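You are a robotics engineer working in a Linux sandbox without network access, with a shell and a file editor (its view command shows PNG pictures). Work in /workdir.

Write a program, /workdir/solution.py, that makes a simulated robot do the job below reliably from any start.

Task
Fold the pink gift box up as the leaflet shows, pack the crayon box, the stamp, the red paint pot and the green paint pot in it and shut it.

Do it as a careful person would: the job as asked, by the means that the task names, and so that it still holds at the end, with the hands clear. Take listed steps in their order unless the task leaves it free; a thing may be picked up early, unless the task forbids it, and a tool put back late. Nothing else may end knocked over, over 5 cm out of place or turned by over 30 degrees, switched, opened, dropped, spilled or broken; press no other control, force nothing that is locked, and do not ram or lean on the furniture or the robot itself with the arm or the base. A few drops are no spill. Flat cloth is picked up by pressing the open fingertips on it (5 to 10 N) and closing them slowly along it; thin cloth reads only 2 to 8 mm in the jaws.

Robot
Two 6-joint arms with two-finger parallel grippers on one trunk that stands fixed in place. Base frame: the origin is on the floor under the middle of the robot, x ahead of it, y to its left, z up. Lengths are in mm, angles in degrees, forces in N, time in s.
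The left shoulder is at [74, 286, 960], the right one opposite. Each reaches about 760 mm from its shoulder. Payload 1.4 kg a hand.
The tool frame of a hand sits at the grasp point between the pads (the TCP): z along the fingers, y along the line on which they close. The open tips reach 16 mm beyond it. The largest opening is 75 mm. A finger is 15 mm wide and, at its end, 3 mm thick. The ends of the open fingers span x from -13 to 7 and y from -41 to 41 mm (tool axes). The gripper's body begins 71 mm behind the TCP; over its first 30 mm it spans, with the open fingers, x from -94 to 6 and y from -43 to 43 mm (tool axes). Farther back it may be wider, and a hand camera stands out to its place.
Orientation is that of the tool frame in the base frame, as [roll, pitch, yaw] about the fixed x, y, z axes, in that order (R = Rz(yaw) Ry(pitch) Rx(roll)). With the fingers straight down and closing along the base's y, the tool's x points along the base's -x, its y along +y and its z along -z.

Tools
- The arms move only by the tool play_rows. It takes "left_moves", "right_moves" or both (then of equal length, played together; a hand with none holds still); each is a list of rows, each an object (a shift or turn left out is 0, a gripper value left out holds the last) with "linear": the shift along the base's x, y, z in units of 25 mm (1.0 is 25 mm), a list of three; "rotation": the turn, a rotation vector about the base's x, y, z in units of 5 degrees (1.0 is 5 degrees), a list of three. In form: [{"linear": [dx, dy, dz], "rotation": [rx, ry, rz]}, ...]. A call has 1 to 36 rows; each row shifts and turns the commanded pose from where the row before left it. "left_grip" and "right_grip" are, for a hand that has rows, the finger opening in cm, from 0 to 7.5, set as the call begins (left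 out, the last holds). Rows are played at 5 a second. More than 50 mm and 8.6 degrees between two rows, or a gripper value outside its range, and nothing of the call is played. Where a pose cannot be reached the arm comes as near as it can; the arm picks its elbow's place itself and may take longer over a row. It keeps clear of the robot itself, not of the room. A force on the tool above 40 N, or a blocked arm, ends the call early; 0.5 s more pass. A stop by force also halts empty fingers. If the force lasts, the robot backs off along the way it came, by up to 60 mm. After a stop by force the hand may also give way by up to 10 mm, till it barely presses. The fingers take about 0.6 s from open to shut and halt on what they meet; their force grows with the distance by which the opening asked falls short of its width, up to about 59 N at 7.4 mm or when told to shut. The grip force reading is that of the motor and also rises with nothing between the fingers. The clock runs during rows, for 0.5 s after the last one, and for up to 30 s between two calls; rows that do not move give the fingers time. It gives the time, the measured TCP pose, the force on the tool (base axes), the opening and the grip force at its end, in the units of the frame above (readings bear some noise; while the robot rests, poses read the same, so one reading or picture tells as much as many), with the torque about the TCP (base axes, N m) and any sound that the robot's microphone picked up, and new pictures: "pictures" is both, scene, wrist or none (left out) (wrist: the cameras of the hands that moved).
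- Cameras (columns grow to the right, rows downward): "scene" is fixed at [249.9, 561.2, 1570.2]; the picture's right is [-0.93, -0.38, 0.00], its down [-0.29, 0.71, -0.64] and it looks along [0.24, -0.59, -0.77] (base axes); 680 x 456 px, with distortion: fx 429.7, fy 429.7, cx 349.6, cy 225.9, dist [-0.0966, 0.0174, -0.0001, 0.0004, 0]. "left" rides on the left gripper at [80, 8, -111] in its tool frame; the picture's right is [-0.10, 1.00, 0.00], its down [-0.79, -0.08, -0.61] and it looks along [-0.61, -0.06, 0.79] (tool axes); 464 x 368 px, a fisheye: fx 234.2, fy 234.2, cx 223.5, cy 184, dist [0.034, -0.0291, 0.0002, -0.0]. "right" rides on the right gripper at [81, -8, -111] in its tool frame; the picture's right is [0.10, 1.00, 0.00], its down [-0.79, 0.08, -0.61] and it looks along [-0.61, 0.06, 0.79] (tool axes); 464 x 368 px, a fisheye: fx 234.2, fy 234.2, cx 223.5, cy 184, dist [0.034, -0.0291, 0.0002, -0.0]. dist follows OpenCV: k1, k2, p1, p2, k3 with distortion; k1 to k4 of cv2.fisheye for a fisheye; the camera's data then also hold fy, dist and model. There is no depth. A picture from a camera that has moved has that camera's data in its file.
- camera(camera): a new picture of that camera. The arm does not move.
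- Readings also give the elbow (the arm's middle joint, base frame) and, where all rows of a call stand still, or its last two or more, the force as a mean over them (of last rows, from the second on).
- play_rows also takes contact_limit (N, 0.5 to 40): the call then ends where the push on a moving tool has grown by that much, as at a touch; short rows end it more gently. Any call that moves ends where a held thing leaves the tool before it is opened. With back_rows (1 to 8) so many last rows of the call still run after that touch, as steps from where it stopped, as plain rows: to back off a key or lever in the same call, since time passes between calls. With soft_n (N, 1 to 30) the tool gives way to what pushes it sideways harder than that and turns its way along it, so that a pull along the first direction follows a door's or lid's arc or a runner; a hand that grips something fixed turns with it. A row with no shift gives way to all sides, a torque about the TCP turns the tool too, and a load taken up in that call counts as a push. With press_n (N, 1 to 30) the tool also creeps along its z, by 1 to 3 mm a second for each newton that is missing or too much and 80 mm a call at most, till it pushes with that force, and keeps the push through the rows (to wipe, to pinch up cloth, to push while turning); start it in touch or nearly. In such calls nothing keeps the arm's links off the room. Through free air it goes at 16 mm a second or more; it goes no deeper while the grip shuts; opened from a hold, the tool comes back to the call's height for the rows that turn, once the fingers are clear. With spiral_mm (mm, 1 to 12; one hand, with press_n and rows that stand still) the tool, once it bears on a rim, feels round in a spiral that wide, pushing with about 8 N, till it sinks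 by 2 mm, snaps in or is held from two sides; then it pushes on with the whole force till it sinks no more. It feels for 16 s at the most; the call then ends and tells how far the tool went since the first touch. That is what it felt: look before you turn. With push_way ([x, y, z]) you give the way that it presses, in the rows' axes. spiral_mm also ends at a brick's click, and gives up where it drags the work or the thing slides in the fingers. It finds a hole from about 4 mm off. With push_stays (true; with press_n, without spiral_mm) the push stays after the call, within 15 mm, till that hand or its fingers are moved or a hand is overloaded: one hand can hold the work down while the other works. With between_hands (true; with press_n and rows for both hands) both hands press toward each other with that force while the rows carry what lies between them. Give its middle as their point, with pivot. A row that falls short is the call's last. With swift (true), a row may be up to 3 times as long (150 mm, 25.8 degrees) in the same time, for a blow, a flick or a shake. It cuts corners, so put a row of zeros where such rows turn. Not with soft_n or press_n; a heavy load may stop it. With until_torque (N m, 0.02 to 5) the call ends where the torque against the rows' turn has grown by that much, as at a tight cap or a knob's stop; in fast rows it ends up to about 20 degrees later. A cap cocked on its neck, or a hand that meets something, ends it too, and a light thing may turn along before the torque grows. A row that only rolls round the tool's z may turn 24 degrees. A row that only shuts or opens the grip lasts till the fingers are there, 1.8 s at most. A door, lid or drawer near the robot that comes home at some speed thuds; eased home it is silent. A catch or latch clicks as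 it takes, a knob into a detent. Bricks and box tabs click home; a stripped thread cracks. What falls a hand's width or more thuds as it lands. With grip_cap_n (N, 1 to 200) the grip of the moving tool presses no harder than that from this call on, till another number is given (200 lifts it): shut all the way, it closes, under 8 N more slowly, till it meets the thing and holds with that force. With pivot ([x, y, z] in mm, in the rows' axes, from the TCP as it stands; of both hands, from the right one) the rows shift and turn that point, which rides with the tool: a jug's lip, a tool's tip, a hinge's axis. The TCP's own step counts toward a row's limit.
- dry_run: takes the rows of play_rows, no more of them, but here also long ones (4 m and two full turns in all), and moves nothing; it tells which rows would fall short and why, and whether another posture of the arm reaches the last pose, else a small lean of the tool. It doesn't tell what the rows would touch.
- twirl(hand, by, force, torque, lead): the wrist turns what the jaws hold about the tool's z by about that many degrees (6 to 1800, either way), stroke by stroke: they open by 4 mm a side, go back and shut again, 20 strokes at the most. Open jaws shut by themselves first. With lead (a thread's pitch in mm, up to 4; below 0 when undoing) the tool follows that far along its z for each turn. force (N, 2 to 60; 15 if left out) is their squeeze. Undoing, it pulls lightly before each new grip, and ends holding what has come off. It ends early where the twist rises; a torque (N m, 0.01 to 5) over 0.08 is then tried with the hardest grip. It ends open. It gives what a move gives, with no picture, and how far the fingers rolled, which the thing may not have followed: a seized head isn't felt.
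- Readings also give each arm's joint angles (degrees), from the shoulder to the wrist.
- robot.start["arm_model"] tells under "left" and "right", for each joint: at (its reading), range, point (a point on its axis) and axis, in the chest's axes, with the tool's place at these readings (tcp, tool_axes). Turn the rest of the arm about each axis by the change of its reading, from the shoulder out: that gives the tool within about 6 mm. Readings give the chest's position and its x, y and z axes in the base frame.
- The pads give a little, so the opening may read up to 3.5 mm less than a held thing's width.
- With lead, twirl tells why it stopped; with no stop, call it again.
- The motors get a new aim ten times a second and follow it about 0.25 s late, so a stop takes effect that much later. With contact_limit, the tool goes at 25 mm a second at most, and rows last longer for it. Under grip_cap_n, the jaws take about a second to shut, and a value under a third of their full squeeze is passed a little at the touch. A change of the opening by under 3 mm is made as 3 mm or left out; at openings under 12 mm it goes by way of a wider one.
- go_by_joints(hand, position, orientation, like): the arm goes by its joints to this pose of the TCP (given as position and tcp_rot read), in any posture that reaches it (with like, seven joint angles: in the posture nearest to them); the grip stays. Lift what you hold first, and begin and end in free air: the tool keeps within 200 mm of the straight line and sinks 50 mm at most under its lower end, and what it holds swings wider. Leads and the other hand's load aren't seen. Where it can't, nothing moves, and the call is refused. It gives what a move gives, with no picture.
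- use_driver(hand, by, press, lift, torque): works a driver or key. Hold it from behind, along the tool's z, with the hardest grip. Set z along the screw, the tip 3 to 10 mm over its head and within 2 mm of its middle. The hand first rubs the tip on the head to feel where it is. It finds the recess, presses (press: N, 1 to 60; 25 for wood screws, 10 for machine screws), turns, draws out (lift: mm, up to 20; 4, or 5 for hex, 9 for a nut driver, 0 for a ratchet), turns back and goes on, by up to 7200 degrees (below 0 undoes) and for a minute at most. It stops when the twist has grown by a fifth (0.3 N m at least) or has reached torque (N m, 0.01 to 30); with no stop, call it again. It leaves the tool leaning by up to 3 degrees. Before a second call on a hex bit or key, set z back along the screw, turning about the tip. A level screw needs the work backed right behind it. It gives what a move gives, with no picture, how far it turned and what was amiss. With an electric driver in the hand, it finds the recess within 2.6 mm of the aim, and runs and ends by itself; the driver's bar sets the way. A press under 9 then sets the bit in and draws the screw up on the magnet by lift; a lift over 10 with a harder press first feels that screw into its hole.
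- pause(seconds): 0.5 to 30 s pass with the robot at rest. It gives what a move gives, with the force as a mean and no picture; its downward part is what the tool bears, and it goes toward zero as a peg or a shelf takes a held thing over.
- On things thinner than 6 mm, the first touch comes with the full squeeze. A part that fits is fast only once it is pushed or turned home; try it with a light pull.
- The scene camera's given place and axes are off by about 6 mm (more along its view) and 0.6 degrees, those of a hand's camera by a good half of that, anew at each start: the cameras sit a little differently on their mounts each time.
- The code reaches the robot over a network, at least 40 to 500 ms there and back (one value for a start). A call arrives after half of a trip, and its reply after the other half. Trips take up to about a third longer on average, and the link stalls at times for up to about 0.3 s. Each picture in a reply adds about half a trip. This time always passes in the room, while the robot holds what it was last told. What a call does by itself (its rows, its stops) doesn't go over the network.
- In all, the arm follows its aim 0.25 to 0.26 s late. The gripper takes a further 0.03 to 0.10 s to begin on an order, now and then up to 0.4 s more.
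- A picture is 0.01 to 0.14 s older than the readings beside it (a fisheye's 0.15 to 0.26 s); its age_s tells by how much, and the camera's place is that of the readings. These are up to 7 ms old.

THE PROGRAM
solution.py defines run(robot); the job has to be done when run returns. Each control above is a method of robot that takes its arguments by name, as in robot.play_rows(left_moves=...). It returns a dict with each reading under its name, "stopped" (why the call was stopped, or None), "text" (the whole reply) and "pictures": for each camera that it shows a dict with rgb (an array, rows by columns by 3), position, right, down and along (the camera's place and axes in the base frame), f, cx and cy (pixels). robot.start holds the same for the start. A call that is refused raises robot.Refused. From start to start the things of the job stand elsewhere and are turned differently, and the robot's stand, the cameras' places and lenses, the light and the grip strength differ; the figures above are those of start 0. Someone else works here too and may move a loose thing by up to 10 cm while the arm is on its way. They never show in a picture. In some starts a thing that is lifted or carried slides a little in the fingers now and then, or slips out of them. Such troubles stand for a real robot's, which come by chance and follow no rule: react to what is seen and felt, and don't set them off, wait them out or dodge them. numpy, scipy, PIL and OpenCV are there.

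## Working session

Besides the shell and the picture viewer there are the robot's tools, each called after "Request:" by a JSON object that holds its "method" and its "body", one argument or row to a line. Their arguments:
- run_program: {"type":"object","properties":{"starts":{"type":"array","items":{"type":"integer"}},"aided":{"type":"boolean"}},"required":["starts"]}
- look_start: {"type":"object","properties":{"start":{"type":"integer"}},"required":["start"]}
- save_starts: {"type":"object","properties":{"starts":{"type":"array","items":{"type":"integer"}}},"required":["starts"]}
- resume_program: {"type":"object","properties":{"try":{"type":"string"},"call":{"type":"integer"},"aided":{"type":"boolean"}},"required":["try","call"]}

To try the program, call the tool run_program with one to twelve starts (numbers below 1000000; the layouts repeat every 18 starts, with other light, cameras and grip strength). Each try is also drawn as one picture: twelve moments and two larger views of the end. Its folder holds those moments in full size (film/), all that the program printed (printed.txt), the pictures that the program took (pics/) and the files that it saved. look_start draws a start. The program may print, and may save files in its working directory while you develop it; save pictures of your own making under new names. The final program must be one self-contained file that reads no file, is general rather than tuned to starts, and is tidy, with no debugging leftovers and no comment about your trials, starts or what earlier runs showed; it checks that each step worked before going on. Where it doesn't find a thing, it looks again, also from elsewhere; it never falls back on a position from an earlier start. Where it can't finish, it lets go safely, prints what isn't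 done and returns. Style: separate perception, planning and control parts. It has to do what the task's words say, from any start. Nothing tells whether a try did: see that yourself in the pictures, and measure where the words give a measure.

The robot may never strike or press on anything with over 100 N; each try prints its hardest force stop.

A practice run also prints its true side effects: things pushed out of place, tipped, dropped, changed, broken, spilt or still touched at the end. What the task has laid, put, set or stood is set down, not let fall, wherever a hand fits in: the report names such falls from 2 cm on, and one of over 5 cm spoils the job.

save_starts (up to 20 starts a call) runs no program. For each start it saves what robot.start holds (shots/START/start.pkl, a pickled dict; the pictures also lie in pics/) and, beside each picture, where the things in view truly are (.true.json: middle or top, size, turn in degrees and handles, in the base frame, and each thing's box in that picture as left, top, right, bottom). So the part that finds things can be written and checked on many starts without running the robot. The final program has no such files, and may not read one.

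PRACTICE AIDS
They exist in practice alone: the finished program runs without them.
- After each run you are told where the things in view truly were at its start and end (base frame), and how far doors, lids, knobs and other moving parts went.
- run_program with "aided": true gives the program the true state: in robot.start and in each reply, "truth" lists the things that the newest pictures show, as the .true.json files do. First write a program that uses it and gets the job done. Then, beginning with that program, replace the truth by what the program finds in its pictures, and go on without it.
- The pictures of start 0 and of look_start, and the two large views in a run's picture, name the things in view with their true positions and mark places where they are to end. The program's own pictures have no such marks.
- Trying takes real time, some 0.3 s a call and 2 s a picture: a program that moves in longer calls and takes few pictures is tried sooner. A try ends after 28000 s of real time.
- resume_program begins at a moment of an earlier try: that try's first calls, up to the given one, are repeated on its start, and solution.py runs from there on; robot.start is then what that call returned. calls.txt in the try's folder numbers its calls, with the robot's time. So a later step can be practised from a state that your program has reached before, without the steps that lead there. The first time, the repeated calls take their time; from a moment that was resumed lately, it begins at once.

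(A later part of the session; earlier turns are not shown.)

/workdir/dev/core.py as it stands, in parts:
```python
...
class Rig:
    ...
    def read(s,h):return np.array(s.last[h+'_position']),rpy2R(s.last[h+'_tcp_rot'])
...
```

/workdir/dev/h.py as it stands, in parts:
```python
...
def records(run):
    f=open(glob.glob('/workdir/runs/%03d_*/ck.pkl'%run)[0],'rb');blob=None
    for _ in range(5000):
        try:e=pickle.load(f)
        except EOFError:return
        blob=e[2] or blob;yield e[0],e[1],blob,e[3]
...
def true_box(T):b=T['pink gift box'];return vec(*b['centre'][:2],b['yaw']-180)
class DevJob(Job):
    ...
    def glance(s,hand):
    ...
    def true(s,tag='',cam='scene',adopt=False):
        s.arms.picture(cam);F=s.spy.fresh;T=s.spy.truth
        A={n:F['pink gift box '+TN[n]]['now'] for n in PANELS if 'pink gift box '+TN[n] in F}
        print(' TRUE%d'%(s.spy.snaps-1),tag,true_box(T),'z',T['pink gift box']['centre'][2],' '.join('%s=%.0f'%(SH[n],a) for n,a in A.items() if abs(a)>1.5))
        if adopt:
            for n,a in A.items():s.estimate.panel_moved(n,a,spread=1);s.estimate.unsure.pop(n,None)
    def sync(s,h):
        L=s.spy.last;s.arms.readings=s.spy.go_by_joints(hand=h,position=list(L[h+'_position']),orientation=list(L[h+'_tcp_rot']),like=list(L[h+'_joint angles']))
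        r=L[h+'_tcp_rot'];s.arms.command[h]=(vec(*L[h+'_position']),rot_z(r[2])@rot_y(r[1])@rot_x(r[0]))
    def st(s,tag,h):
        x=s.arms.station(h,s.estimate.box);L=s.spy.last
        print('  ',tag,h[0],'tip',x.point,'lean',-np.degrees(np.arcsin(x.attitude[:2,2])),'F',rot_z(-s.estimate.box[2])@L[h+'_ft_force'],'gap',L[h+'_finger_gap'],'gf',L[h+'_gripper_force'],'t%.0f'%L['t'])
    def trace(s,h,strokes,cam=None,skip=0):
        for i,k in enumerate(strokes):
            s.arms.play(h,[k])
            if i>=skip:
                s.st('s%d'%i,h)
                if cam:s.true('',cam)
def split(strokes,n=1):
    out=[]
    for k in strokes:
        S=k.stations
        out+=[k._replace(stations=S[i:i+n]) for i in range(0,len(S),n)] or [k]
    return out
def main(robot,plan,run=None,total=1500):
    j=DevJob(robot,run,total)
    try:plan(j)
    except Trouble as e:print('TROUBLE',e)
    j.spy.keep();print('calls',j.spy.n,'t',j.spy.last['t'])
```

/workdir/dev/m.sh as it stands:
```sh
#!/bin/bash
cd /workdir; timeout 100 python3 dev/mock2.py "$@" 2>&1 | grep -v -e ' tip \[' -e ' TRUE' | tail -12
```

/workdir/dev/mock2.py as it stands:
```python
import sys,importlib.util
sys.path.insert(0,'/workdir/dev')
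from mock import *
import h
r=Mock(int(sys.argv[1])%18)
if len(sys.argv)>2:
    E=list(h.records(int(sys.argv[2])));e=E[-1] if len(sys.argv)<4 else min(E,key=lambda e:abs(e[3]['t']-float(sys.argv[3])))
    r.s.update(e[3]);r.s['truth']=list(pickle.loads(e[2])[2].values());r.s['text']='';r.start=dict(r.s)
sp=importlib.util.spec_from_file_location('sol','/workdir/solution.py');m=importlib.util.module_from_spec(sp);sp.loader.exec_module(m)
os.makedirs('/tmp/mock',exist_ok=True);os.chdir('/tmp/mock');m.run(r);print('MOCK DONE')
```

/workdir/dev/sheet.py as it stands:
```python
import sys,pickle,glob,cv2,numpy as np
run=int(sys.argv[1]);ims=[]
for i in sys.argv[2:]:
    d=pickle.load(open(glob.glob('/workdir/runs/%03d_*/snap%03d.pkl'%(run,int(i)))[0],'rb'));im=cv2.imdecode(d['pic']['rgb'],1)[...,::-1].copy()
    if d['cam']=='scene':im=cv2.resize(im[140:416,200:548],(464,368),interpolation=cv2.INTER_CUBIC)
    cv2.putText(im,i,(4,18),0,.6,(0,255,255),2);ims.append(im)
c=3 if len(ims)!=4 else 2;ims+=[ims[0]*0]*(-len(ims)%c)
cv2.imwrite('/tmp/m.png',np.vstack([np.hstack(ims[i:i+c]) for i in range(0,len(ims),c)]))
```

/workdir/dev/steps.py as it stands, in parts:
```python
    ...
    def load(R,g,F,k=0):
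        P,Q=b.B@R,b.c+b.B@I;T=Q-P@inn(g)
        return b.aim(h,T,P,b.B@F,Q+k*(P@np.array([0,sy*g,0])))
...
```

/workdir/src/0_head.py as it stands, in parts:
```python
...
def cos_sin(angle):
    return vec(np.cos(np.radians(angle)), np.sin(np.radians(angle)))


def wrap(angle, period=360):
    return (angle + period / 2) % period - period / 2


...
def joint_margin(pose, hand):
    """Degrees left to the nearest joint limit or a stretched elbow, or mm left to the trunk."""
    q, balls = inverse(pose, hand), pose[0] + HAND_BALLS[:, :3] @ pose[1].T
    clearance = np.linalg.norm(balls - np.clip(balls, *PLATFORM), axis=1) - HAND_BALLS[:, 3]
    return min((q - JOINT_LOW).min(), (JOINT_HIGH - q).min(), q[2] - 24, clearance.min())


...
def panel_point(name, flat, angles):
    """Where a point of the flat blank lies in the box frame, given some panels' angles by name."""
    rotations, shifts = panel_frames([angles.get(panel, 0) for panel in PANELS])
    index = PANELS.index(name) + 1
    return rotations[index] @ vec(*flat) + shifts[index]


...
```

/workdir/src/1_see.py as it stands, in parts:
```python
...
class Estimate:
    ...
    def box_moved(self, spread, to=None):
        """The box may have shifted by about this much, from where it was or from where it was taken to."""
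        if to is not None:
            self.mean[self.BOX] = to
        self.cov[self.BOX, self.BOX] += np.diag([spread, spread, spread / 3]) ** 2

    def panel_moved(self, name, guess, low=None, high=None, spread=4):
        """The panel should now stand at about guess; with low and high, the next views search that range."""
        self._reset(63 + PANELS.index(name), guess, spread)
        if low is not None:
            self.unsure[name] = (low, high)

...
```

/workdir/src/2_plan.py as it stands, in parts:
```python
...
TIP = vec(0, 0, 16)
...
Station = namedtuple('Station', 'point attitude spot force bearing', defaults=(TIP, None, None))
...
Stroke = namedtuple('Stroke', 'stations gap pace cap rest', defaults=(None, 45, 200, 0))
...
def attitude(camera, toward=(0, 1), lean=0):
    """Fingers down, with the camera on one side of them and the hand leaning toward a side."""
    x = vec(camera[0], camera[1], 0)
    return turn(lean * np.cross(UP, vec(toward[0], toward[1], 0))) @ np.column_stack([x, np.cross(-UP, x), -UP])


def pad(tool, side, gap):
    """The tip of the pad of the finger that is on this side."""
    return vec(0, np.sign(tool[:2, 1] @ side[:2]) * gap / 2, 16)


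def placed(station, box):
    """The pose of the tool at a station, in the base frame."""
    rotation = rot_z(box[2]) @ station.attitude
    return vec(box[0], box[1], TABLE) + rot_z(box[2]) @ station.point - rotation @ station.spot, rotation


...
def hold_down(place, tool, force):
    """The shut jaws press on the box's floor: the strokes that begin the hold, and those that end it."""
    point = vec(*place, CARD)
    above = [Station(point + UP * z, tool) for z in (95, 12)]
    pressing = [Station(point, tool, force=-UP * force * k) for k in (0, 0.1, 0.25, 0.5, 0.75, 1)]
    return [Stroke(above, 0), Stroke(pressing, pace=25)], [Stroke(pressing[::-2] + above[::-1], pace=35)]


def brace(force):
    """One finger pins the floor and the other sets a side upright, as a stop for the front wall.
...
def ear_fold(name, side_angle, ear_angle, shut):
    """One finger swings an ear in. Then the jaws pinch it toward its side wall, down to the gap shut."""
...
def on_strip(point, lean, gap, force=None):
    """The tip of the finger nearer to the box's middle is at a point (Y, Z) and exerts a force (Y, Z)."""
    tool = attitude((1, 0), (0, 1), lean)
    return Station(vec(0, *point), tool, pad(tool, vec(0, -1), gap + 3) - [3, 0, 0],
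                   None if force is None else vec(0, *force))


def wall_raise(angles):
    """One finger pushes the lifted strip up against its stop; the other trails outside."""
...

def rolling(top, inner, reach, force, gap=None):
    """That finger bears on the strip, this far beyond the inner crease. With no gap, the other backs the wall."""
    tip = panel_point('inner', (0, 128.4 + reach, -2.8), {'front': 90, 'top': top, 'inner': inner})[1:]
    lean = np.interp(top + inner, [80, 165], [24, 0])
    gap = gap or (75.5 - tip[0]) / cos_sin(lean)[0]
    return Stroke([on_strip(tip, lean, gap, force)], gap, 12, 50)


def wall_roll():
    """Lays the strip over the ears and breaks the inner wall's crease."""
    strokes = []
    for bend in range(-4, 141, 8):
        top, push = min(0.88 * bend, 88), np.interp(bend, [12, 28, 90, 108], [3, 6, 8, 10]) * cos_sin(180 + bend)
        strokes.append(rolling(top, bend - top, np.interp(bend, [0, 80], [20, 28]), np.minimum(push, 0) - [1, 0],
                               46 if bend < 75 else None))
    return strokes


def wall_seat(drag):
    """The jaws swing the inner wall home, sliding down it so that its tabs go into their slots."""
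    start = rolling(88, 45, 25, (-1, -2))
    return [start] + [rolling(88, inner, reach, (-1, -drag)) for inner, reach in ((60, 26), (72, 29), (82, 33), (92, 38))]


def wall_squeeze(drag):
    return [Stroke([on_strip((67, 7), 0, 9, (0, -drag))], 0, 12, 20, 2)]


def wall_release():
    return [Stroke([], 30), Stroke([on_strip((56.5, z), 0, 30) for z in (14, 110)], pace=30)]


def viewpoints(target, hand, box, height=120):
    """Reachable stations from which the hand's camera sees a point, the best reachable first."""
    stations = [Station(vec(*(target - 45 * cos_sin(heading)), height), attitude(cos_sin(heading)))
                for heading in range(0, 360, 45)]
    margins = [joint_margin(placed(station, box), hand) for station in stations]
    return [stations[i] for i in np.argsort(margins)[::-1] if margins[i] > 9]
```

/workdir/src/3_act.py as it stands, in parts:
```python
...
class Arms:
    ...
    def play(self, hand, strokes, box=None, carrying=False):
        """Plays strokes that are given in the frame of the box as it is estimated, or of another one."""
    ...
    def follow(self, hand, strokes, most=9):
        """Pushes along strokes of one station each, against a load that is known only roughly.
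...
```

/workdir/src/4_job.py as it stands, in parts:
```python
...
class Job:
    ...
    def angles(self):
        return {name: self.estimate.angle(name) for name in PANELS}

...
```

Request:
{"method": "resume_program", "body": {
  "try": "051_start11",
  "call": 260,
  "aided": true
}}

```text
start 11: the program ran to its end; ended at 502 s after 38 calls; force stops 0; side effects: gift box is still touched; gift box left side is still touched; picture: runs/061_start11/film.png
truly, at the start (base frame, mm): pink gift box middle [401.0, 124.0, 741.0], turned -179.0 degrees; crayon box middle [475.0, -313.0, 757.0], turned -88.0 degrees; pink gift box inside top [402.0, 122.0, 743.0], turned -179.0 degrees; stamp middle [310.0, -309.0, 758.0], turned -97.0 degrees; red paint pot middle [394.0, -273.0, 763.0], turned -111.0 degrees; green paint pot middle [392.0, -349.0, 763.0], turned -71.0 degrees; pink gift box right back ear middle [295.0, 23.0, 741.0], turned to 0.0 degrees (shut 90.0, open 0.0); pink gift box right side middle [292.0, 122.0, 741.0], turned to 0.0 degrees (shut 90.0, open 0.0); goods board middle [390.0, -311.0, 744.0], turned -91.0 degrees; pink gift box right lid wing middle [307.0, -74.0, 741.0], turned to 0.0 degrees (shut 90.0, open 0.0); pink gift box back wall middle [404.0, 25.0, 741.0], turned to -0.0 degrees (shut 90.0, open 0.0); pink gift box lid flap middle [408.0, -158.0, 741.0], turned to 0.0 degrees (shut 90.0, open 0.0); pink gift box lid middle [406.0, -69.0, 741.0], turned to 0.0 degrees (shut 90.0, open 0.0); pink gift box right front ear middle [290.0, 223.0, 741.0], turned to -0.0 degrees (shut 90.0, open 0.0); pink gift box front wall middle [399.0, 223.0, 741.0], turned to -0.0 degrees (shut 90.0, open 0.0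); pink gift box wall top middle [398.0, 249.0, 741.0], turned to -0.0 degrees (shut 90.0, open 0.0)
truly, at the end (base frame, mm): pink gift box middle [362.0, 129.0, 741.0], turned 0.0 degrees; crayon box middle [475.0, -313.0, 757.0], turned -88.0 degrees; pink gift box inside top [362.0, 131.0, 743.0], turned 0.0 degrees; stamp middle [310.0, -309.0, 758.0], turned -97.0 degrees; red paint pot middle [394.0, -273.0, 763.0], turned -111.0 degrees; green paint pot middle [392.0, -349.0, 763.0], turned -71.0 degrees; pink gift box left side middle [276.0, 130.0, 764.0], turned to 89.6 degrees (shut 90.0, open 0.0); pink gift box left back ear middle [276.0, 228.0, 764.0], turned to 0.7 degrees (shut 90.0, open 0.0); pink gift box wall top middle [362.0, 56.0, 787.0], turned to 77.3 degrees (shut 90.0, open 0.0); pink gift box back wall middle [363.0, 229.0, 742.0], turned to 0.0 degrees (shut 90.0, open 0.0); pink gift box inner wall middle [362.0, 60.0, 766.0], turned to 101.6 degrees (shut 90.0, open 0.0); pink gift box front wall middle [362.0, 53.0, 764.0], turned to 89.5 degrees (shut 90.0, open 0.0); pink gift box left front ear middle [304.0, 56.0, 764.0], turned to 89.6 degrees (shut 90.0, open 0.0); pink gift box right front ear middle [420.0, 56.0, 765.0], turned to 89.6 degrees (shut 90.0, open 0.0); pink gift box right side middle [449.0, 129.0, 764.0], turned to 88.5 degrees (shut 90.0, open 0.0); pink gift box left lid wing middle [281.0, 326.0, 759.0], turned to 89.6 degrees (shut 90.0, open 0.0)
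truly, parts that move: pink gift box right back ear turns from 90 (shut) to 0 (open) degrees: 0 at the start, 0 to 1.2 on the way, 1.2 at the end; pink gift box right side turns from 90 (shut) to 0 (open) degrees: 0 at the start, 0 to 91.8 on the way, 88.5 at the end; pink gift box right lid wing turns from 90 (shut) to 0 (open) degrees: 0 at the start, 0 to 0 on the way, 0 at the end; pink gift box back wall turns from 90 (shut) to 0 (open) degrees: -0 at the start, -0 to -0 on the way, 0 at the end; pink gift box lid flap turns from 90 (shut) to 0 (open) degrees: 0 at the start, 0 to 0 on the way, 0 at the end; pink gift box lid turns from 90 (shut) to 0 (open) degrees: 0 at the start, 0 to 0 on the way, 0 at the end; pink gift box right front ear turns from 90 (shut) to 0 (open) degrees: -0 at the start, -0 to 104.9 on the way, 89.6 at the end; pink gift box front wall turns from 90 (shut) to 0 (open) degrees: -0 at the start, -0 to 90.7 on the way, 89.5 at the end
TRUE0  [ 363.  129. -180.] z 741.0 front=30 top=8 inner=2 s-=77 s+=78 fe-=83 fe+=83
   brace l tip [ 68.1 -44.5   0.8] lean [ -6.  -23.6] F [ 3.5  1.2 23.8] gap 59.4 gf 0.0 t463
 see1 t465 r ok 85/123 [-2.3  3.4 -0.1] s+ 78/90 
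   raised r tip [  1.5 107.6  63.9] lean [ 0.7 27.1] F [ 2.6  3.9 -0.2] gap 46.0 gf 0.1 t469
   f 3 [-1. 66. 80.] lag [ 1.  8. -5.] F [-2.8 -0.8] gap 46 gf 0
   f 6 [-1. 56. 75.] lag [ 1.  5. -2.] F [-3.8 -3.5] gap 46 gf 0
   f 8 [-1. 49. 67.] lag [ 1.  1. -1.] F [-2.2 -6. ] gap 46 gf 0
   f 10 [-1. 48. 56.] lag [ 1. -4.  3.] F [-1. -7.] gap 34 gf 0
   f 13 [-1. 46. 44.] lag [ 1. -4.  5.] F [ 0.7 -6.9] gap 38 gf 1
   f 14 [-1. 46. 40.] lag [ 1. -3. -3.] F [-0.2 -8.8] gap 34 gf 0
   f 15 [-1. 45. 39.] lag [ 1. -1. -6.] F [-0.9 -9.8] gap 31 gf 2
   f 15 [-1. 46. 38.] lag [ 1.  1. -8.] F [ -1.6 -11.1] gap 30 gf 10
   f 15 [-1. 46. 38.] lag [ 1.  1. -8.] F [ -2.2 -13.1] gap 30 gf 10
   f 15 [-1. 46. 37.] lag [ 1.  1. -7.] F [ -2.7 -15. ] gap 30 gf 9
   f 16 [-1. 46. 36.] lag [ 1.  0. -6.] F [ -3.1 -16.1] gap 30 gf 7
True
   rolled r tip [ 2.1 62.4 31.8] lean [0.  7.7] F [ 1.7  4.8 15.4] gap 28.4 gf 9.6 t485
 TRUE2  [ 362.  129. -180.] z 741.0 front=90 top=90 inner=30 s-=92 s+=90 fe-=97 fe+=90 w+=90
   s0 r tip [ 1.5 64.9 13. ] lean [0.6 8.2] F [-7.1 -6.3 -3.3] gap 24.8 gf 2.9 t487
 TRUE3  [ 362.  129. -180.] z 741.0 front=90 top=97 inner=57 s-=90 s+=90 fe-=90 fe+=90 w+=90
   s1 r tip [ 2.2 66.2 11.5] lean [0.6 4.8] F [1.9 0.8 6.7] gap 22.6 gf 4.9 t489
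 TRUE4  [ 362.  129. -180.] z 741.0 front=90 top=97 inner=60 s-=90 s+=90 fe-=90 fe+=90 w+=90
   s2 r tip [ 2.9 65.9 12.1] lean [0.2 2.5] F [2.3 4.4 6.3] gap 21.4 gf 20.2 t492
 TRUE5  [ 362.  129. -180.] z 741.0 front=89 top=97 inner=62 s-=90 s+=90 fe-=90 fe+=90 w+=90
   s3 r tip [ 2.9 66.6 11.6] lean [-0.3  1.7] F [5.4 7.9 7.8] gap 19.6 gf 44.2 t493
 TRUE6  [ 362.  129. -180.] z 741.0 front=89 top=86 inner=77 s-=89 s+=90 fe-=90 fe+=90 w+=90
   s4 r tip [ 2.9 70.9 11.4] lean [-0.3  0.9] F [-0.8 -0.2  9.6] gap 10.2 gf 12.9 t495
 TRUE7  [ 362.  129. -180.] z 741.0 front=90 top=70 inner=108 s-=88 s+=90 fe-=90 fe+=90 w+=90
   s0 r tip [ 2.5 71.4 11.4] lean [0.1 0.7] F [-8.3 -6.1  8.8] gap 8.8 gf 24.5 t497
 TRUE8  [ 362.  129. -180.] z 741.0 front=90 top=73 inner=108 s-=88 s+=90 fe-=90 fe+=90 w+=90
   s1 r tip [  4.   75.5 102.9] lean [-0.5 -0.8] F [ 2.2  1.6 -2.1] gap 29.8 gf 0.1 t501
 TRUE9  [ 362.  129. -180.] z 741.0 front=90 top=77 inner=102 s-=88 s+=90 fe-=90 fe+=90 w+=90
calls 38 t 501.3
```

```bash
cd /workdir; python3 - <<'E'
import sys;sys.path.insert(0,'dev')
from h import *
E=list(records(61))
for e in E[-9:]:
    L=e[3];print(L['t'],[k for k in L if not k.startswith(('left','right'))],[l for l in L['text'].split('\n') if not l.startswith(('left','right','t:','chest'))])
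E
tail -5 runs/061_start11/calls.txt | cut -c1-200; python3 dev/sheet.py 61 2 3 7 9
```

```text
493.2 ['stopped', 'text', 't', 'chest position', 'chest axes'] []
493.2 ['stopped', 'text', 't', 'chest position', 'chest axes'] []
495.4 ['stopped', 'text', 't', 'chest position', 'chest axes'] []
495.4 ['stopped', 'text', 't', 'chest position', 'chest axes'] []
497.4 ['stopped', 'text', 't', 'chest position', 'chest axes'] []
497.4 ['stopped', 'text', 't', 'chest position', 'chest axes'] []
499.2 ['stopped', 'text', 't', 'chest position', 'chest axes'] []
501.3 ['stopped', 'text', 't', 'chest position', 'chest axes'] []
501.3 ['stopped', 'text', 't', 'chest position', 'chest axes'] []
294 497.4 s play_rows
295 497.8 s camera
296 499.2 s play_rows
297 501.3 s play_rows
298 501.7 s camera
```

View /tmp/m.png

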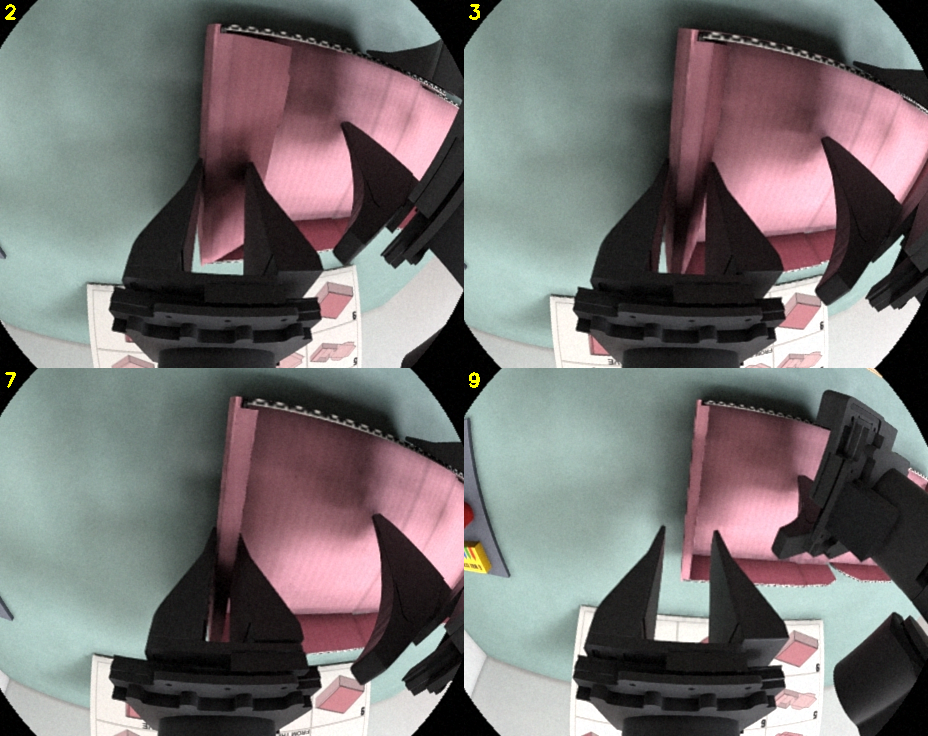

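```bash
cd /workdir; python3 - <<'E'
p=open('src/2_plan.py').read()
a=p.index('def rolling'); b=p.index('def viewpoints')
new='''def wall_roll():
    """That finger lays the strip over the ears and swings it home, while the other comes to back the wall."""
    def tip(bend):
        posed = {'front': 90, 'top': min(0.88 * bend, 88), 'inner': bend - min(0.88 * bend, 88)}
        return panel_point('inner', (0, np.interp(bend, [0, 80, 150], [148, 156, 158]), -2.8), posed)[1:]

    strokes = []
    for bend in range(-4, 181, 8):
        lean = np.interp(bend, [80, 165], [24, 0])
        gap = 46 if bend < 75 else (76 - tip(max(bend - 12, 90))[0]) / cos_sin(lean)[0]
        push = np.interp(bend, [12, 28, 90, 108], [3, 6, 8, 10]) * cos_sin(180 + bend)
        strokes.append(Stroke([on_strip(tip(bend), lean, gap, np.minimum(push, 0) - [1, 0])], gap, 12, 50))
    return strokes


def wall_squeeze():
    """The jaws shut on the doubled wall, which brings its tabs over their slots, and let go."""
    return [Stroke([on_strip((67, 9), 0, 9, (0, -5))], 0, 12, 50, 2), Stroke([], 0, cap=15), Stroke([], 30),
            Stroke([on_strip((56.5, z), 0, 30) for z in (14, 110)], pace=30)]


def wall_press(force):
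    """Both fingertips press on the front wall's top, over the tabs."""
    tool, top, spot = attitude((0, 1)), vec(0, 72, 48), TIP + [2, 0, 0]
    above = [Station(top + UP * z, tool, spot) for z in (60, 8)]
    pressing = [Station(top, tool, spot, -UP * force * k) for k in (0.1, 0.3, 0.6, 1)]
    return [Stroke(above, 70), Stroke(pressing, pace=15, rest=2), Stroke(pressing[::-2] + above[::-1], pace=35)]


def wall_hold():
    """The jaws hold the box down by its front wall: the strokes that begin the hold, and those that end it."""
    above, grip = (Station(vec(0, 73, z), attitude((1, 0))) for z in (110, 20))
    return ([Stroke([above], 36), Stroke([grip], pace=25), Stroke([], 0, cap=30),
             Stroke([grip._replace(force=-12 * UP)], pace=20, cap=30)],
            [Stroke([grip], cap=30), Stroke([], 36), Stroke([above], pace=35)])


def lid_lift(angles):
    """The jaws take the flap by its faces and lift the lid, till it springs back no lower than a fingertip."""
    def gripping(back, reach=16, force=None):
        posed = {'back': back, 'lid': angles['lid'], 'flap': angles['flap']}
        return Station(panel_point('flap', (0, -264.7 - reach, 0), posed),
                       attitude((1, 0), (0, 1), sum(posed.values()) - 90), force=force)

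    first, eased = angles['back'], 17
    return [Stroke([gripping(first, 100), gripping(first, 55)], 36), Stroke([gripping(first)], pace=25),
            Stroke([], 0, cap=20),
            Stroke([gripping(back, force=1.5 * UP) for back in np.linspace(first, 44, 6)[1:]], pace=35, cap=20, rest=1),
            Stroke([gripping(eased)], pace=35, cap=20), Stroke([], 60), Stroke([gripping(eased, 70)], pace=35)]


def on_lid(slope, push=0.0, clear=0.0, gap=75):
    """The rear finger's pad bears on the lid near its edge, with back wall and lid bent by slope in all."""
    back = min(0.88 * slope, 90)
    posed = {'back': back, 'lid': slope - back}
    tool = attitude((1, 0), (0, 1), np.clip(slope - 90, -30, 0) + max(slope - 90, 0) / 5)
    edge, inward = panel_point('lid', (0, -264.7, -CARD / 2), posed), vec(0, *cos_sin(90 - slope))
    point = edge + 25 * (tool[:, 2] if slope < 90 else vec(0, *cos_sin(-slope)))
    return Station(point - clear * (tool[:, 1] * np.sign(tool[1, 1]) if slope < 90 else inward), tool,
                   pad(tool, vec(0, -1), gap), push * inward)


def lid_push(first, last):
    return [Stroke([on_lid(slope, 2) for slope in np.arange(last, first, -8)[::-1]], pace=25, rest=1)]


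def lid_approach(slope):
    behind = on_lid(slope, clear=22)
    return [Stroke([behind._replace(point=behind.point - 70 * behind.attitude[:, 2]), behind], 75, 40)]


'''
open('src/2_plan.py','w').write(p[:a]+new+p[b:])
p=open('src/3_act.py').read()
p=p.replace("most=9","most=11")
open('src/3_act.py','w').write(p)
E
cat > solution.py <<'E'
import sys
sys.path.insert(0,'/workdir/dev')
from h import *
def plan(j):
    A=j.arms
    j.sync('right');j.true('','right',True)
    if j.spy.mock:
        for n,a in(('front',30),('top',8),('inner',2)):j.estimate.panel_moved(n,a)
    A.play('left',hold_down((0,-30),attitude((1,0),(0,-1),25),30)[1])
    B=brace(30);A.play('left',B[0])
    S=wall_raise(j.angles());A.play('right',[S[0]._replace(stations=S[0].stations[:1],rest=1)]);j.estimate.box_moved(4);j.estimate.panel_moved('side+',89);j.glance('right')
    A.play('right',wall_raise(j.angles()))
    print(A.follow('right',wall_roll()));j.st('rolled','right')
    A.play('right',wall_squeeze());j.true('squeezed','right',True)
    A.play('left',B[1]+[Stroke([Station(vec(0,-170,130),attitude((1,0)))],75)])
    j.estimate.box_moved(3);j.glance('right')
    j.trace('right',wall_press(22),'right',1)
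    H=wall_hold();A.play('right',H[0]);j.true('held','left',True);j.estimate.box_moved(3);j.glance('left')
    for n in('back ear-','back ear+'):
        A.play('left',ear_fold(n,89,0,14));j.true(n,'left',True)
    A.play('left',lid_lift(j.angles()));j.true('lifted','scene',True)
    a=j.angles();s=max(a['back']+a['lid'],15);A.play('left',lid_approach(s));j.true('app','scene')
    A.play('left',lid_push(s,90));j.true('90','scene')
    A.play('left',lid_push(90,112));j.true('112','scene')
    A.play('right',H[1][:2]+[Stroke([Station(vec(0,73,70),attitude((1,0))),Station(vec(0,190,110),attitude((1,0)))])]);j.true('free','scene')
    for a,b in((112,140),(140,160),(160,172),(172,184)):
        A.play('left',lid_push(a,b));j.st('lid','left');j.true(str(b),'scene')
    for f in(6,12):A.play('left',[Stroke([on_lid(180,f)],pace=15,rest=2)]);j.st('lid','left');j.true('press','scene')
    A.play('left',[Stroke([on_lid(180,clear=c) for c in(5,120)],pace=20)]);j.true('off','scene');j.true('','left')
def run(robot):main(robot,plan,51)
E
dev/m.sh 11 51 451 | grep -v '   f '
```

```text
True
   mock: unreachable 39 left [497. 219. 890.] [  6.  56.  44.  90.  63. -80.]
   MARGIN left -4.1 [  0.   41.5 167.6] [ 41.2  51.1  49.1  92.1 103.3  43.3]
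   mock: unreachable 87 left [392.  -9. 961.] [42. 55. 27. 94. 97. 43.]
calls 90 t 551.5999999999997
MOCK DONE
```

```bash
cd /workdir; sed -i 's/for c in(5,120)\],pace=20)\])/for c in(5,60)],pace=20),Stroke([Station(vec(0,-110,130),attitude((1,0)))])])/' solution.py; dev/m.sh 11 51 451 | grep -v '   f '
```

```text
True
   mock: unreachable 39 left [497. 219. 890.] [  6.  56.  44.  90.  63. -80.]
calls 91 t 552.4999999999998
MOCK DONE
```

Request:
{"method": "resume_program", "body": {
  "try": "051_start11",
  "call": 260,
  "aided": true
}}

```text
start 11: the program ran to its end; ended at 534 s after 49 calls; force stops 0; side effects: gift box front is still touched; gift box inner is still touched; gift box right side is still touched; picture: runs/062_start11/film.png
truly, at the start (base frame, mm): pink gift box middle [401.0, 124.0, 741.0], turned -179.0 degrees; crayon box middle [475.0, -313.0, 757.0], turned -88.0 degrees; pink gift box inside top [402.0, 122.0, 743.0], turned -179.0 degrees; stamp middle [310.0, -309.0, 758.0], turned -97.0 degrees; red paint pot middle [394.0, -273.0, 763.0], turned -111.0 degrees; green paint pot middle [392.0, -349.0, 763.0], turned -71.0 degrees; pink gift box right back ear middle [295.0, 23.0, 741.0], turned to 0.0 degrees (shut 90.0, open 0.0); pink gift box right side middle [292.0, 122.0, 741.0], turned to 0.0 degrees (shut 90.0, open 0.0); goods board middle [390.0, -311.0, 744.0], turned -91.0 degrees; pink gift box right lid wing middle [307.0, -74.0, 741.0], turned to 0.0 degrees (shut 90.0, open 0.0); pink gift box back wall middle [404.0, 25.0, 741.0], turned to -0.0 degrees (shut 90.0, open 0.0); pink gift box lid flap middle [408.0, -158.0, 741.0], turned to 0.0 degrees (shut 90.0, open 0.0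); pink gift box lid middle [406.0, -69.0, 741.0], turned to 0.0 degrees (shut 90.0, open 0.0); pink gift box right front ear middle [290.0, 223.0, 741.0], turned to -0.0 degrees (shut 90.0, open 0.0); pink gift box front wall middle [399.0, 223.0, 741.0], turned to -0.0 degrees (shut 90.0, open 0.0); pink gift box wall top middle [398.0, 249.0, 741.0], turned to -0.0 degrees (shut 90.0, open 0.0)
truly, at the end (base frame, mm): pink gift box middle [361.0, 128.0, 742.0], turned 1.0 degrees; crayon box middle [475.0, -313.0, 757.0], turned -88.0 degrees; pink gift box inside top [361.0, 130.0, 743.0], turned 1.0 degrees; stamp middle [310.0, -309.0, 758.0], turned -97.0 degrees; red paint pot middle [394.0, -273.0, 763.0], turned -111.0 degrees; green paint pot middle [392.0, -349.0, 763.0], turned -71.0 degrees; pink gift box inner wall middle [362.0, 58.0, 765.0], turned to 92.6 degrees (shut 90.0, open 0.0); pink gift box front wall middle [362.0, 52.0, 764.0], turned to 89.9 degrees (shut 90.0, open 0.0); pink gift box wall top middle [362.0, 55.0, 787.0], turned to 88.0 degrees (shut 90.0, open 0.0); pink gift box right back ear middle [432.0, 224.0, 764.0], turned to 33.2 degrees (shut 90.0, open 0.0); pink gift box left front ear middle [304.0, 54.0, 764.0], turned to 89.6 degrees (shut 90.0, open 0.0); pink gift box right side middle [448.0, 130.0, 764.0], turned to 89.9 degrees (shut 90.0, open 0.0); pink gift box back wall middle [359.0, 228.0, 742.0], turned to -0.0 degrees (shut 90.0, open 0.0); pink gift box left side middle [274.0, 127.0, 764.0], turned to 89.1 degrees (shut 90.0, open 0.0); pink gift box right lid wing middle [440.0, 326.0, 759.0], turned to 88.3 degrees (shut 90.0, open 0.0); pink gift box lid middle [358.0, 322.0, 742.0], turned to 0.0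 degrees (shut 90.0, open 0.0)
truly, parts that move: pink gift box right back ear turns from 90 (shut) to 0 (open) degrees: 0 at the start, 0 to 67.1 on the way, 33.2 at the end; pink gift box right side turns from 90 (shut) to 0 (open) degrees: 0 at the start, 0 to 91.8 on the way, 89.9 at the end; pink gift box right lid wing turns from 90 (shut) to 0 (open) degrees: 0 at the start, 0 to 88.5 on the way, 88.3 at the end; pink gift box back wall turns from 90 (shut) to 0 (open) degrees: -0 at the start, -0 to 0.1 on the way, -0 at the end; pink gift box lid flap turns from 90 (shut) to 0 (open) degrees: 0 at the start, 0 to 0 on the way, 0 at the end; pink gift box lid turns from 90 (shut) to 0 (open) degrees: 0 at the start, 0 to 0 on the way, 0 at the end; pink gift box right front ear turns from 90 (shut) to 0 (open) degrees: -0 at the start, -0 to 103.7 on the way, 89.6 at the end; pink gift box front wall turns from 90 (shut) to 0 (open) degrees: -0 at the start, -0 to 90.7 on the way, 89.9 at the end
restored 0.2
 TRUE0  [ 363.  129. -180.] z 741.0 front=30 top=8 inner=2 s-=77 s+=78 fe-=83 fe+=83
 see1 t464 r ok 109/140 [-1.2  3.9 -0.2] 
   f 3 [-1. 66. 80.] lag [ 1.  8. -6.] F [-2.8 -1. ] gap 46 gf 0
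   f 6 [-1. 56. 75.] lag [ 1.  5. -2.] F [-4.  -3.8] gap 46 gf 0
   f 8 [-1. 49. 67.] lag [ 1.  1. -1.] F [-2.4 -6.4] gap 46 gf 1
   f 10 [-1. 48. 56.] lag [ 1. -4.  2.] F [-1.3 -7.6] gap 38 gf 2
   f 13 [-1. 47. 41.] lag [ 1. -5.  8.] F [ 0.6 -6.9] gap 38 gf 2
   f 15 [-1. 46. 39.] lag [ 1. -3. -3.] F [-0.2 -8.7] gap 35 gf 1
   f 15 [-1. 47. 38.] lag [  1.  -1. -10.] F [-1.2 -9.7] gap 35 gf 0
   f 15 [-1. 46. 38.] lag [ 1. -0. -9.] F [ -2.1 -12.2] gap 35 gf 0
   f 15 [-1. 46. 37.] lag [ 1. -0. -8.] F [ -2.9 -14.3] gap 35 gf 0
   f 16 [-1. 43. 34.] lag [ 1.  3. -5.] F [ -3.  -15.5] gap 35 gf 0
   f 19 [ 4. 45.  2.] lag [-4.  3. 23.] F [-0.5 -7.8] gap 31 gf 2
   f 21 [ 4. 53.  1.] lag [-4.  5. 17.] F [1.2 0.6] gap 25 gf 10
True
   rolled r tip [ 5.  70.9  4.4] lean [-0.5  1. ] F [ -9.5 -11.4  -9. ] gap 16.4 gf 8.8 t486
 TRUE2 squeezed [ 362.  129. -180.] z 741.0 front=90 top=76 inner=103 s-=88 s+=89 fe-=90 fe+=90 w+=90
 see3 t500 r ok 244/269 [0.7 3.9 0.5] 
   >> 34 heard: click, click
   s1 r tip [ 1.8 69.  45.3] lean [-0.5  0.3] F [ 1.1  1.8 21.1] gap 69.8 gf 0.1 t507
 TRUE4  [ 362.  129. -180.] z 742.0 front=91 top=88 inner=91 s-=89 s+=89 fe-=91 fe+=91 w-=88 w+=90
   s2 r tip [ 1.1 72.  97.9] lean [-0.8 -0.7] F [ 1.5  0.9 -1.6] gap 70.0 gf 0.1 t510
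 TRUE5  [ 362.  129. -180.] z 742.0 front=89 top=88 inner=91 s-=89 s+=89 fe-=90 fe+=90 w-=88 w+=90
 TRUE6 held [ 363.  130. -180.] z 742.0 front=90 top=88 inner=93 s-=89 s+=89 fe-=90 fe+=90 w-=88 w+=90
 see7 t519 l ok 203/231 [1.2 1.5 0.7] 
   >> 49 left hand out of reach, approached as far as the arm can: row 1 (row 1: the arm would meet the other arm; short by 6.0 mm and 0.0 degrees)
TROUBLE the left hand was halted (out of reach)
calls 49 t 533.7
```

```bash
cd /workdir; grep -n -e ' 509\.' -e ' 510\.' -e ' 511\.' runs/062_start11/calls.txt
cat > solution.py <<'E'
import sys
sys.path.insert(0,'/workdir/dev')
from h import *
def plan(j):
    A=j.arms
    j.sync('right');j.true('','right',True)
    H=hold_down((0,25),attitude((1,0),(0,1),25),22);A.play('right',H[0]);j.true('held','left',True);j.estimate.box_moved(3);j.glance('left')
    for n in('back ear-','back ear+'):
        A.play('left',ear_fold(n,89,0,14));j.true(n,'left',True)
    A.play('left',lid_lift(j.angles()));j.true('lifted','scene',True)
    a=j.angles();s=max(a['back']+a['lid'],15);A.play('left',lid_approach(s));j.true('app','scene')
    A.play('left',lid_push(s,90));j.true('90','scene')
    A.play('left',lid_push(90,116));j.true('116','scene')
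    A.play('right',H[1]+[Stroke([Station(vec(0,190,110),attitude((1,0)))])]);j.true('free','scene')
    for a,b in((116,140),(140,160),(160,172),(172,184)):
        A.play('left',lid_push(a,b));j.st('lid','left');j.true(str(b),'scene')
    for f in(6,12):A.play('left',[Stroke([on_lid(180,f)],pace=15,rest=2)]);j.st('lid','left');j.true('press','scene')
    A.play('left',[Stroke([on_lid(180,clear=c) for c in(5,60)],pace=20),Stroke([Station(vec(0,-110,130),attitude((1,0)))])]);j.true('off','scene');j.true('','left')
def run(robot):main(robot,plan,62)
E
python3 - <<'E'
p=open('/workdir/src/2_plan.py').read()
a=p.index('def wall_hold'); b=p.index('def lid_lift')
p=p[:a]+p[b:]
p=p.replace("""    above = [Station(point + UP * z, tool) for z in (95, 12)]
    pressing = [Station(point, tool, force""","""    above = [Station(point - tool[:, 2] * away, tool) for away in (100, 12)]
    pressing = [Station(point, tool, force""")
open('/workdir/src/2_plan.py','w').write(p)
E
dev/m.sh 11 62 510
```

```text
296:296 509.9 s play_rows
297:297 510.3 s camera
restored 0.0
calls 56 t 572.0999999999997
MOCK DONE
```

Request:
{"method": "resume_program", "body": {
  "try": "062_start11",
  "call": 296,
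  "aided": true
}}

```text
start 11: the program ran to its end; ended at 579 s after 37 calls; force stops 0; side effects: gift box is still touched; gift box roll is still touched; picture: runs/063_start11/film.png
truly, at the start (base frame, mm): pink gift box middle [401.0, 124.0, 741.0], turned -179.0 degrees; crayon box middle [475.0, -313.0, 757.0], turned -88.0 degrees; pink gift box inside top [402.0, 122.0, 743.0], turned -179.0 degrees; stamp middle [310.0, -309.0, 758.0], turned -97.0 degrees; red paint pot middle [394.0, -273.0, 763.0], turned -111.0 degrees; green paint pot middle [392.0, -349.0, 763.0], turned -71.0 degrees; pink gift box right back ear middle [295.0, 23.0, 741.0], turned to 0.0 degrees (shut 90.0, open 0.0); pink gift box right side middle [292.0, 122.0, 741.0], turned to 0.0 degrees (shut 90.0, open 0.0); goods board middle [390.0, -311.0, 744.0], turned -91.0 degrees; pink gift box right lid wing middle [307.0, -74.0, 741.0], turned to 0.0 degrees (shut 90.0, open 0.0); pink gift box back wall middle [404.0, 25.0, 741.0], turned to -0.0 degrees (shut 90.0, open 0.0); pink gift box lid flap middle [408.0, -158.0, 741.0], turned to 0.0 degrees (shut 90.0, open 0.0); pink gift box lid middle [406.0, -69.0, 741.0], turned to 0.0 degrees (shut 90.0, open 0.0); pink gift box right front ear middle [290.0, 223.0, 741.0], turned to -0.0 degrees (shut 90.0, open 0.0); pink gift box front wall middle [399.0, 223.0, 741.0], turned to -0.0 degrees (shut 90.0, open 0.0); pink gift box wall top middle [398.0, 249.0, 741.0], turned to -0.0 degrees (shut 90.0, open 0.0)
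truly, at the end (base frame, mm): pink gift box middle [363.0, 129.0, 742.0], turned 0.0 degrees; pink gift box inside top [363.0, 131.0, 743.0], turned 0.0 degrees; stamp middle [310.0, -309.0, 758.0], turned -97.0 degrees; red paint pot middle [394.0, -273.0, 763.0], turned -111.0 degrees; green paint pot middle [392.0, -349.0, 763.0], turned -71.0 degrees; pink gift box inner wall middle [363.0, 60.0, 765.0], turned to 91.1 degrees (shut 90.0, open 0.0); pink gift box front wall middle [363.0, 52.0, 764.0], turned to 89.3 degrees (shut 90.0, open 0.0); pink gift box wall top middle [363.0, 56.0, 787.0], turned to 88.0 degrees (shut 90.0, open 0.0); pink gift box left front ear middle [304.0, 56.0, 764.0], turned to 89.5 degrees (shut 90.0, open 0.0); pink gift box right side middle [450.0, 129.0, 764.0], turned to 89.0 degrees (shut 90.0, open 0.0); pink gift box left side middle [276.0, 130.0, 764.0], turned to 89.1 degrees (shut 90.0, open 0.0); pink gift box back wall middle [364.0, 229.0, 742.0], turned to -0.3 degrees (shut 90.0, open 0.0); pink gift box right back ear middle [437.0, 223.0, 764.0], turned to 33.7 degrees (shut 90.0, open 0.0); pink gift box left back ear middle [292.0, 224.0, 764.0], turned to 34.5 degrees (shut 90.0, open 0.0); pink gift box lid middle [365.0, 313.0, 777.0], turned to 30.0 degrees (shut 90.0, open 0.0); pink gift box left lid wing middle [283.0, 308.0, 793.0], turned to 89.5 degrees (shut 90.0, open 0.0)
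truly, parts that move: pink gift box right back ear turns from 90 (shut) to 0 (open) degrees: 0 at the start, 0 to 69.8 on the way, 33.7 at the end; pink gift box right side turns from 90 (shut) to 0 (open) degrees: 0 at the start, 0 to 91.8 on the way, 89 at the end; pink gift box right lid wing turns from 90 (shut) to 0 (open) degrees: 0 at the start, 0 to 88.5 on the way, 88.3 at the end; pink gift box back wall turns from 90 (shut) to 0 (open) degrees: -0 at the start, -0.3 to 0.1 on the way, -0.3 at the end; pink gift box lid flap turns from 90 (shut) to 0 (open) degrees: 0 at the start, 0 to 93.3 on the way, 88.8 at the end; pink gift box lid turns from 90 (shut) to 0 (open) degrees: 0 at the start, 0 to 50.9 on the way, 30 at the end; pink gift box right front ear turns from 90 (shut) to 0 (open) degrees: -0 at the start, -0 to 103.7 on the way, 89.6 at the end; pink gift box front wall turns from 90 (shut) to 0 (open) degrees: -0 at the start, -0 to 90.7 on the way, 89.3 at the end
restored 0.2
 TRUE0  [ 362.  129. -180.] z 742.0 front=89 top=88 inner=91 s-=89 s+=89 fe-=90 fe+=90 w-=88 w+=90
 TRUE1 held [ 362.  129. -180.] z 741.0 front=89 top=88 inner=91 s-=89 s+=89 fe-=90 fe+=90 w-=88
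 see2 t518 l ok 200/220 [1.8 2.3 0.5] 
 TRUE3 back ear- [ 362.  129. -180.] z 741.0 front=89 top=88 inner=91 s-=90 s+=89 fe-=90 be-=34 w-=88
 TRUE4 back ear+ [ 363.  129. -180.] z 741.0 front=89 top=88 inner=91 s-=89 s+=90 fe-=90 be-=34 be+=34 w+=90
 TRUE5 lifted [ 363.  130. -181.] z 741.0 front=89 top=88 inner=91 lid=20 flap=89 s-=89 s+=89 w-=88 w+=90
 TRUE6 app [ 363.  130. -181.] z 741.0 front=89 top=88 inner=91 lid=20 flap=89 s-=89 s+=89 w-=88 w+=90
 TRUE7 90 [ 363.  130. -181.] z 741.0 front=89 top=88 inner=91 lid=30 s-=89 s+=89 be-=34 be+=35 w-=88 w+=90
   >> 37 left hand out of reach, approached as far as the arm can: row 4 (row 4: the arm would meet the other arm; short by 13.0 mm and 1.0 degrees)
   >> 37 the right forearm leant on something, up to 11 N
TROUBLE the left hand was halted (out of reach)
calls 37 t 578.6
```

```bash
cd /workdir; cat > /tmp/g.py <<'E'
import sys,json;sys.path.insert(0,'/workdir/dev')
from h import *
for i in range(18):
    T={}
    for c in['scene','left','right']:
        for t in json.load(open(f'/workdir/shots/{i}/pics/000_{c}.true.json'))['things']:T[t['name']]=t
    s=f'{i:2d} box {true_box(T)[:2].round()} {wrap(true_box(T)[2]):4.0f} |'
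    for n in('crayon box','stamp','red paint pot','green paint pot'):
        t=T.get(n)
        if not t:s+=' --';continue
        c=t['centre'];s+=f" {c[0]:.0f},{c[1]:.0f},{t['yaw']:.0f} r{np.hypot(c[0]-60,c[1]+300):.0f}"
        if n=='crayon box':
            best=max(joint_margin(placed(Station(vec(c[0],c[1],12),attitude(cos_sin(t['yaw']+k))),np.zeros(3)),'right') for k in(0,180));s+=f' m{best:.0f}'
        s+=' |'
    print(s)
print({k:v for k,v in T.items() if 'gift box ' not in k or 'inside' in k})
for r in(500,520,540,560,580):
    print(r,[round(joint_margin(placed(Station(vec(60+r,-300,14),attitude(cos_sin(180+roll),(-1,0),lean)),np.zeros(3)),'right')) for lean in(0,10,20) for roll in(0,90,110)])
E
python3 /tmp/g.py
```

```text
 0 box [468. 160.]  -21 | 592,-303,-87 r532 m1 | 427,-302,-96 r367 | 510,-264,-110 r451 | 510,-340,-70 r452 |
 1 box [430. 256.]  -19 | 521,-176,-81 r477 m32 | 357,-193,-90 r316 | 436,-147,-104 r406 | 443,-222,-64 r391 |
 2 box [439. 268.]   28 | 516,-230,-100 r461 m33 | 355,-194,-109 r313 | 444,-175,-123 r404 | 427,-249,-83 r371 |
 3 box [393. 248.]   27 | 533,-165,-59 r492 m26 | 386,-241,-68 r331 | 442,-169,-82 r404 | 478,-237,-42 r423 |
 4 box [477. 191.]   24 | 548,-262,-86 r489 m30 | 384,-265,-95 r326 | 466,-226,-109 r413 | 467,-302,-69 r407 |
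 5 box [498. 237.]    9 | 598,-196,-92 r548 m-10 | 434,-183,-101 r392 | 519,-152,-115 r482 | 513,-228,-75 r459 |
 6 box [399. 164.]   32 | 396,-259,100 r338 m38 | 560,-239,91 r504 | 482,-287,77 r422 | 473,-211,117 r422 |
 7 box [362. 237.]  -13 | 486,-213,-86 r435 m41 | 321,-215,-95 r274 | 403,-176,-109 r365 | 404,-252,-69 r347 |
 8 box [414. 241.]   -1 | 414,-242,114 r359 m49 | 568,-182,105 r522 | 505,-248,91 r448 | 477,-177,131 r435 |
 9 box [484. 127.]   -8 | 339,-297,91 r279 m37 | 504,-302,82 r444 | 420,-338,68 r362 | 423,-262,108 r365 |
10 box [440. 271.]   19 | 512,-181,-102 r467 m31 | 353,-140,-111 r334 | 443,-124,-125 r422 | 423,-197,-85 r377 |
11 box [401. 124.]    1 | 475,-313,-88 r415 m38 | 310,-309,-97 r250 | 394,-273,-111 r335 | 392,-349,-71 r336 |
12 box [440. 128.]  -34 | 571,-225,-87 r516 m21 | 406,-225,-96 r354 | 489,-187,-110 r444 | 489,-263,-70 r431 |
13 box [461. 213.]   -5 | 602,-194,-79 r552 m-10 | 439,-218,-88 r388 | 516,-168,-102 r475 | 527,-244,-62 r470 |
14 box [497. 198.]   20 | 599,-242,-93 r542 m-10 | 435,-224,-102 r383 | 521,-195,-116 r473 | 513,-271,-76 r454 |
15 box [438. 107.]  -22 | 620,-289,-82 r560 m-10 | 455,-305,-91 r395 | 534,-259,-105 r476 | 542,-335,-65 r483 |
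16 box [441. 211.]  -26 | 561,-232,-84 r506 m25 | 396,-242,-93 r341 | 477,-199,-107 r429 | 482,-275,-67 r423 |
17 box [356. 318.]    0 | 461,-144,-88 r430 m40 | 296,-142,-97 r284 | 379,-105,-111 r374 | 378,-181,-71 r340 |
{'pink gift box': {'name': 'pink gift box', 'centre': [356.0, 318.0, 741.0], 'size': [173.0, 153.0, 3.0], 'yaw': 180.0, 'tilt': 0, 'foot_top_z': [740.0, 743.0], 'box': [378, 79, 467, 181]}, 'crayon box': {'name': 'crayon box', 'centre': [461.0, -144.0, 757.0], 'size': [95.0, 52.0, 18.0], 'yaw': -88.0, 'tilt': 0, 'foot_top_z': [748.0, 766.0], 'box': [147, 157, 209, 192]}, 'pink gift box inside': {'name': 'pink gift box inside', 'top': [356.0, 317.0, 743.0], 'size': [146.0, 116.0], 'yaw': 180.0}, 'stamp': {'name': 'stamp', 'centre': [296.0, -142.0, 758.0], 'size': [40.0, 40.0, 21.0], 'yaw': -97.0, 'tilt': 0, 'foot_top_z': [748.0, 769.0], 'box': [159, 49, 196, 87]}, 'red paint pot': {'name': 'red paint pot', 'centre': [379.0, -105.0, 763.0], 'size': [38.0, 38.0, 31.0], 'yaw': -111.0, 'tilt': 0, 'foot_top_z': [748.0, 779.0], 'box': [189, 115, 218, 147]}, 'green paint pot': {'name': 'green paint pot', 'centre': [378.0, -181.0, 763.0], 'size': [38.0, 38.0, 31.0], 'yaw': -71.0, 'tilt': 0, 'foot_top_z': [748.0, 779.0], 'box': [134, 111, 166, 145]}, 'goods board': {'name': 'goods board', 'centre': [376.0, -143.0, 744.0], 'size': [160.0, 260.0, 8.0], 'yaw': -91.0, 'tilt': 0, 'foot_top_z': [740.0, 748.0], 'box': [107, 25, 247, 196]}}
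500 [-10, 26, 13, 32, 33, 13, 54, 33, 13]
520 [-10, 14, 13, 17, 33, 13, 45, 33, 13]
540 [-10, -10, 9, -10, 33, 13, 35, 33, 13]
560 [-10, -10, -10, -10, 19, 13, 22, 33, 13]
580 [-10, -10, -10, -10, -10, 12, -8, 33, 12]
```

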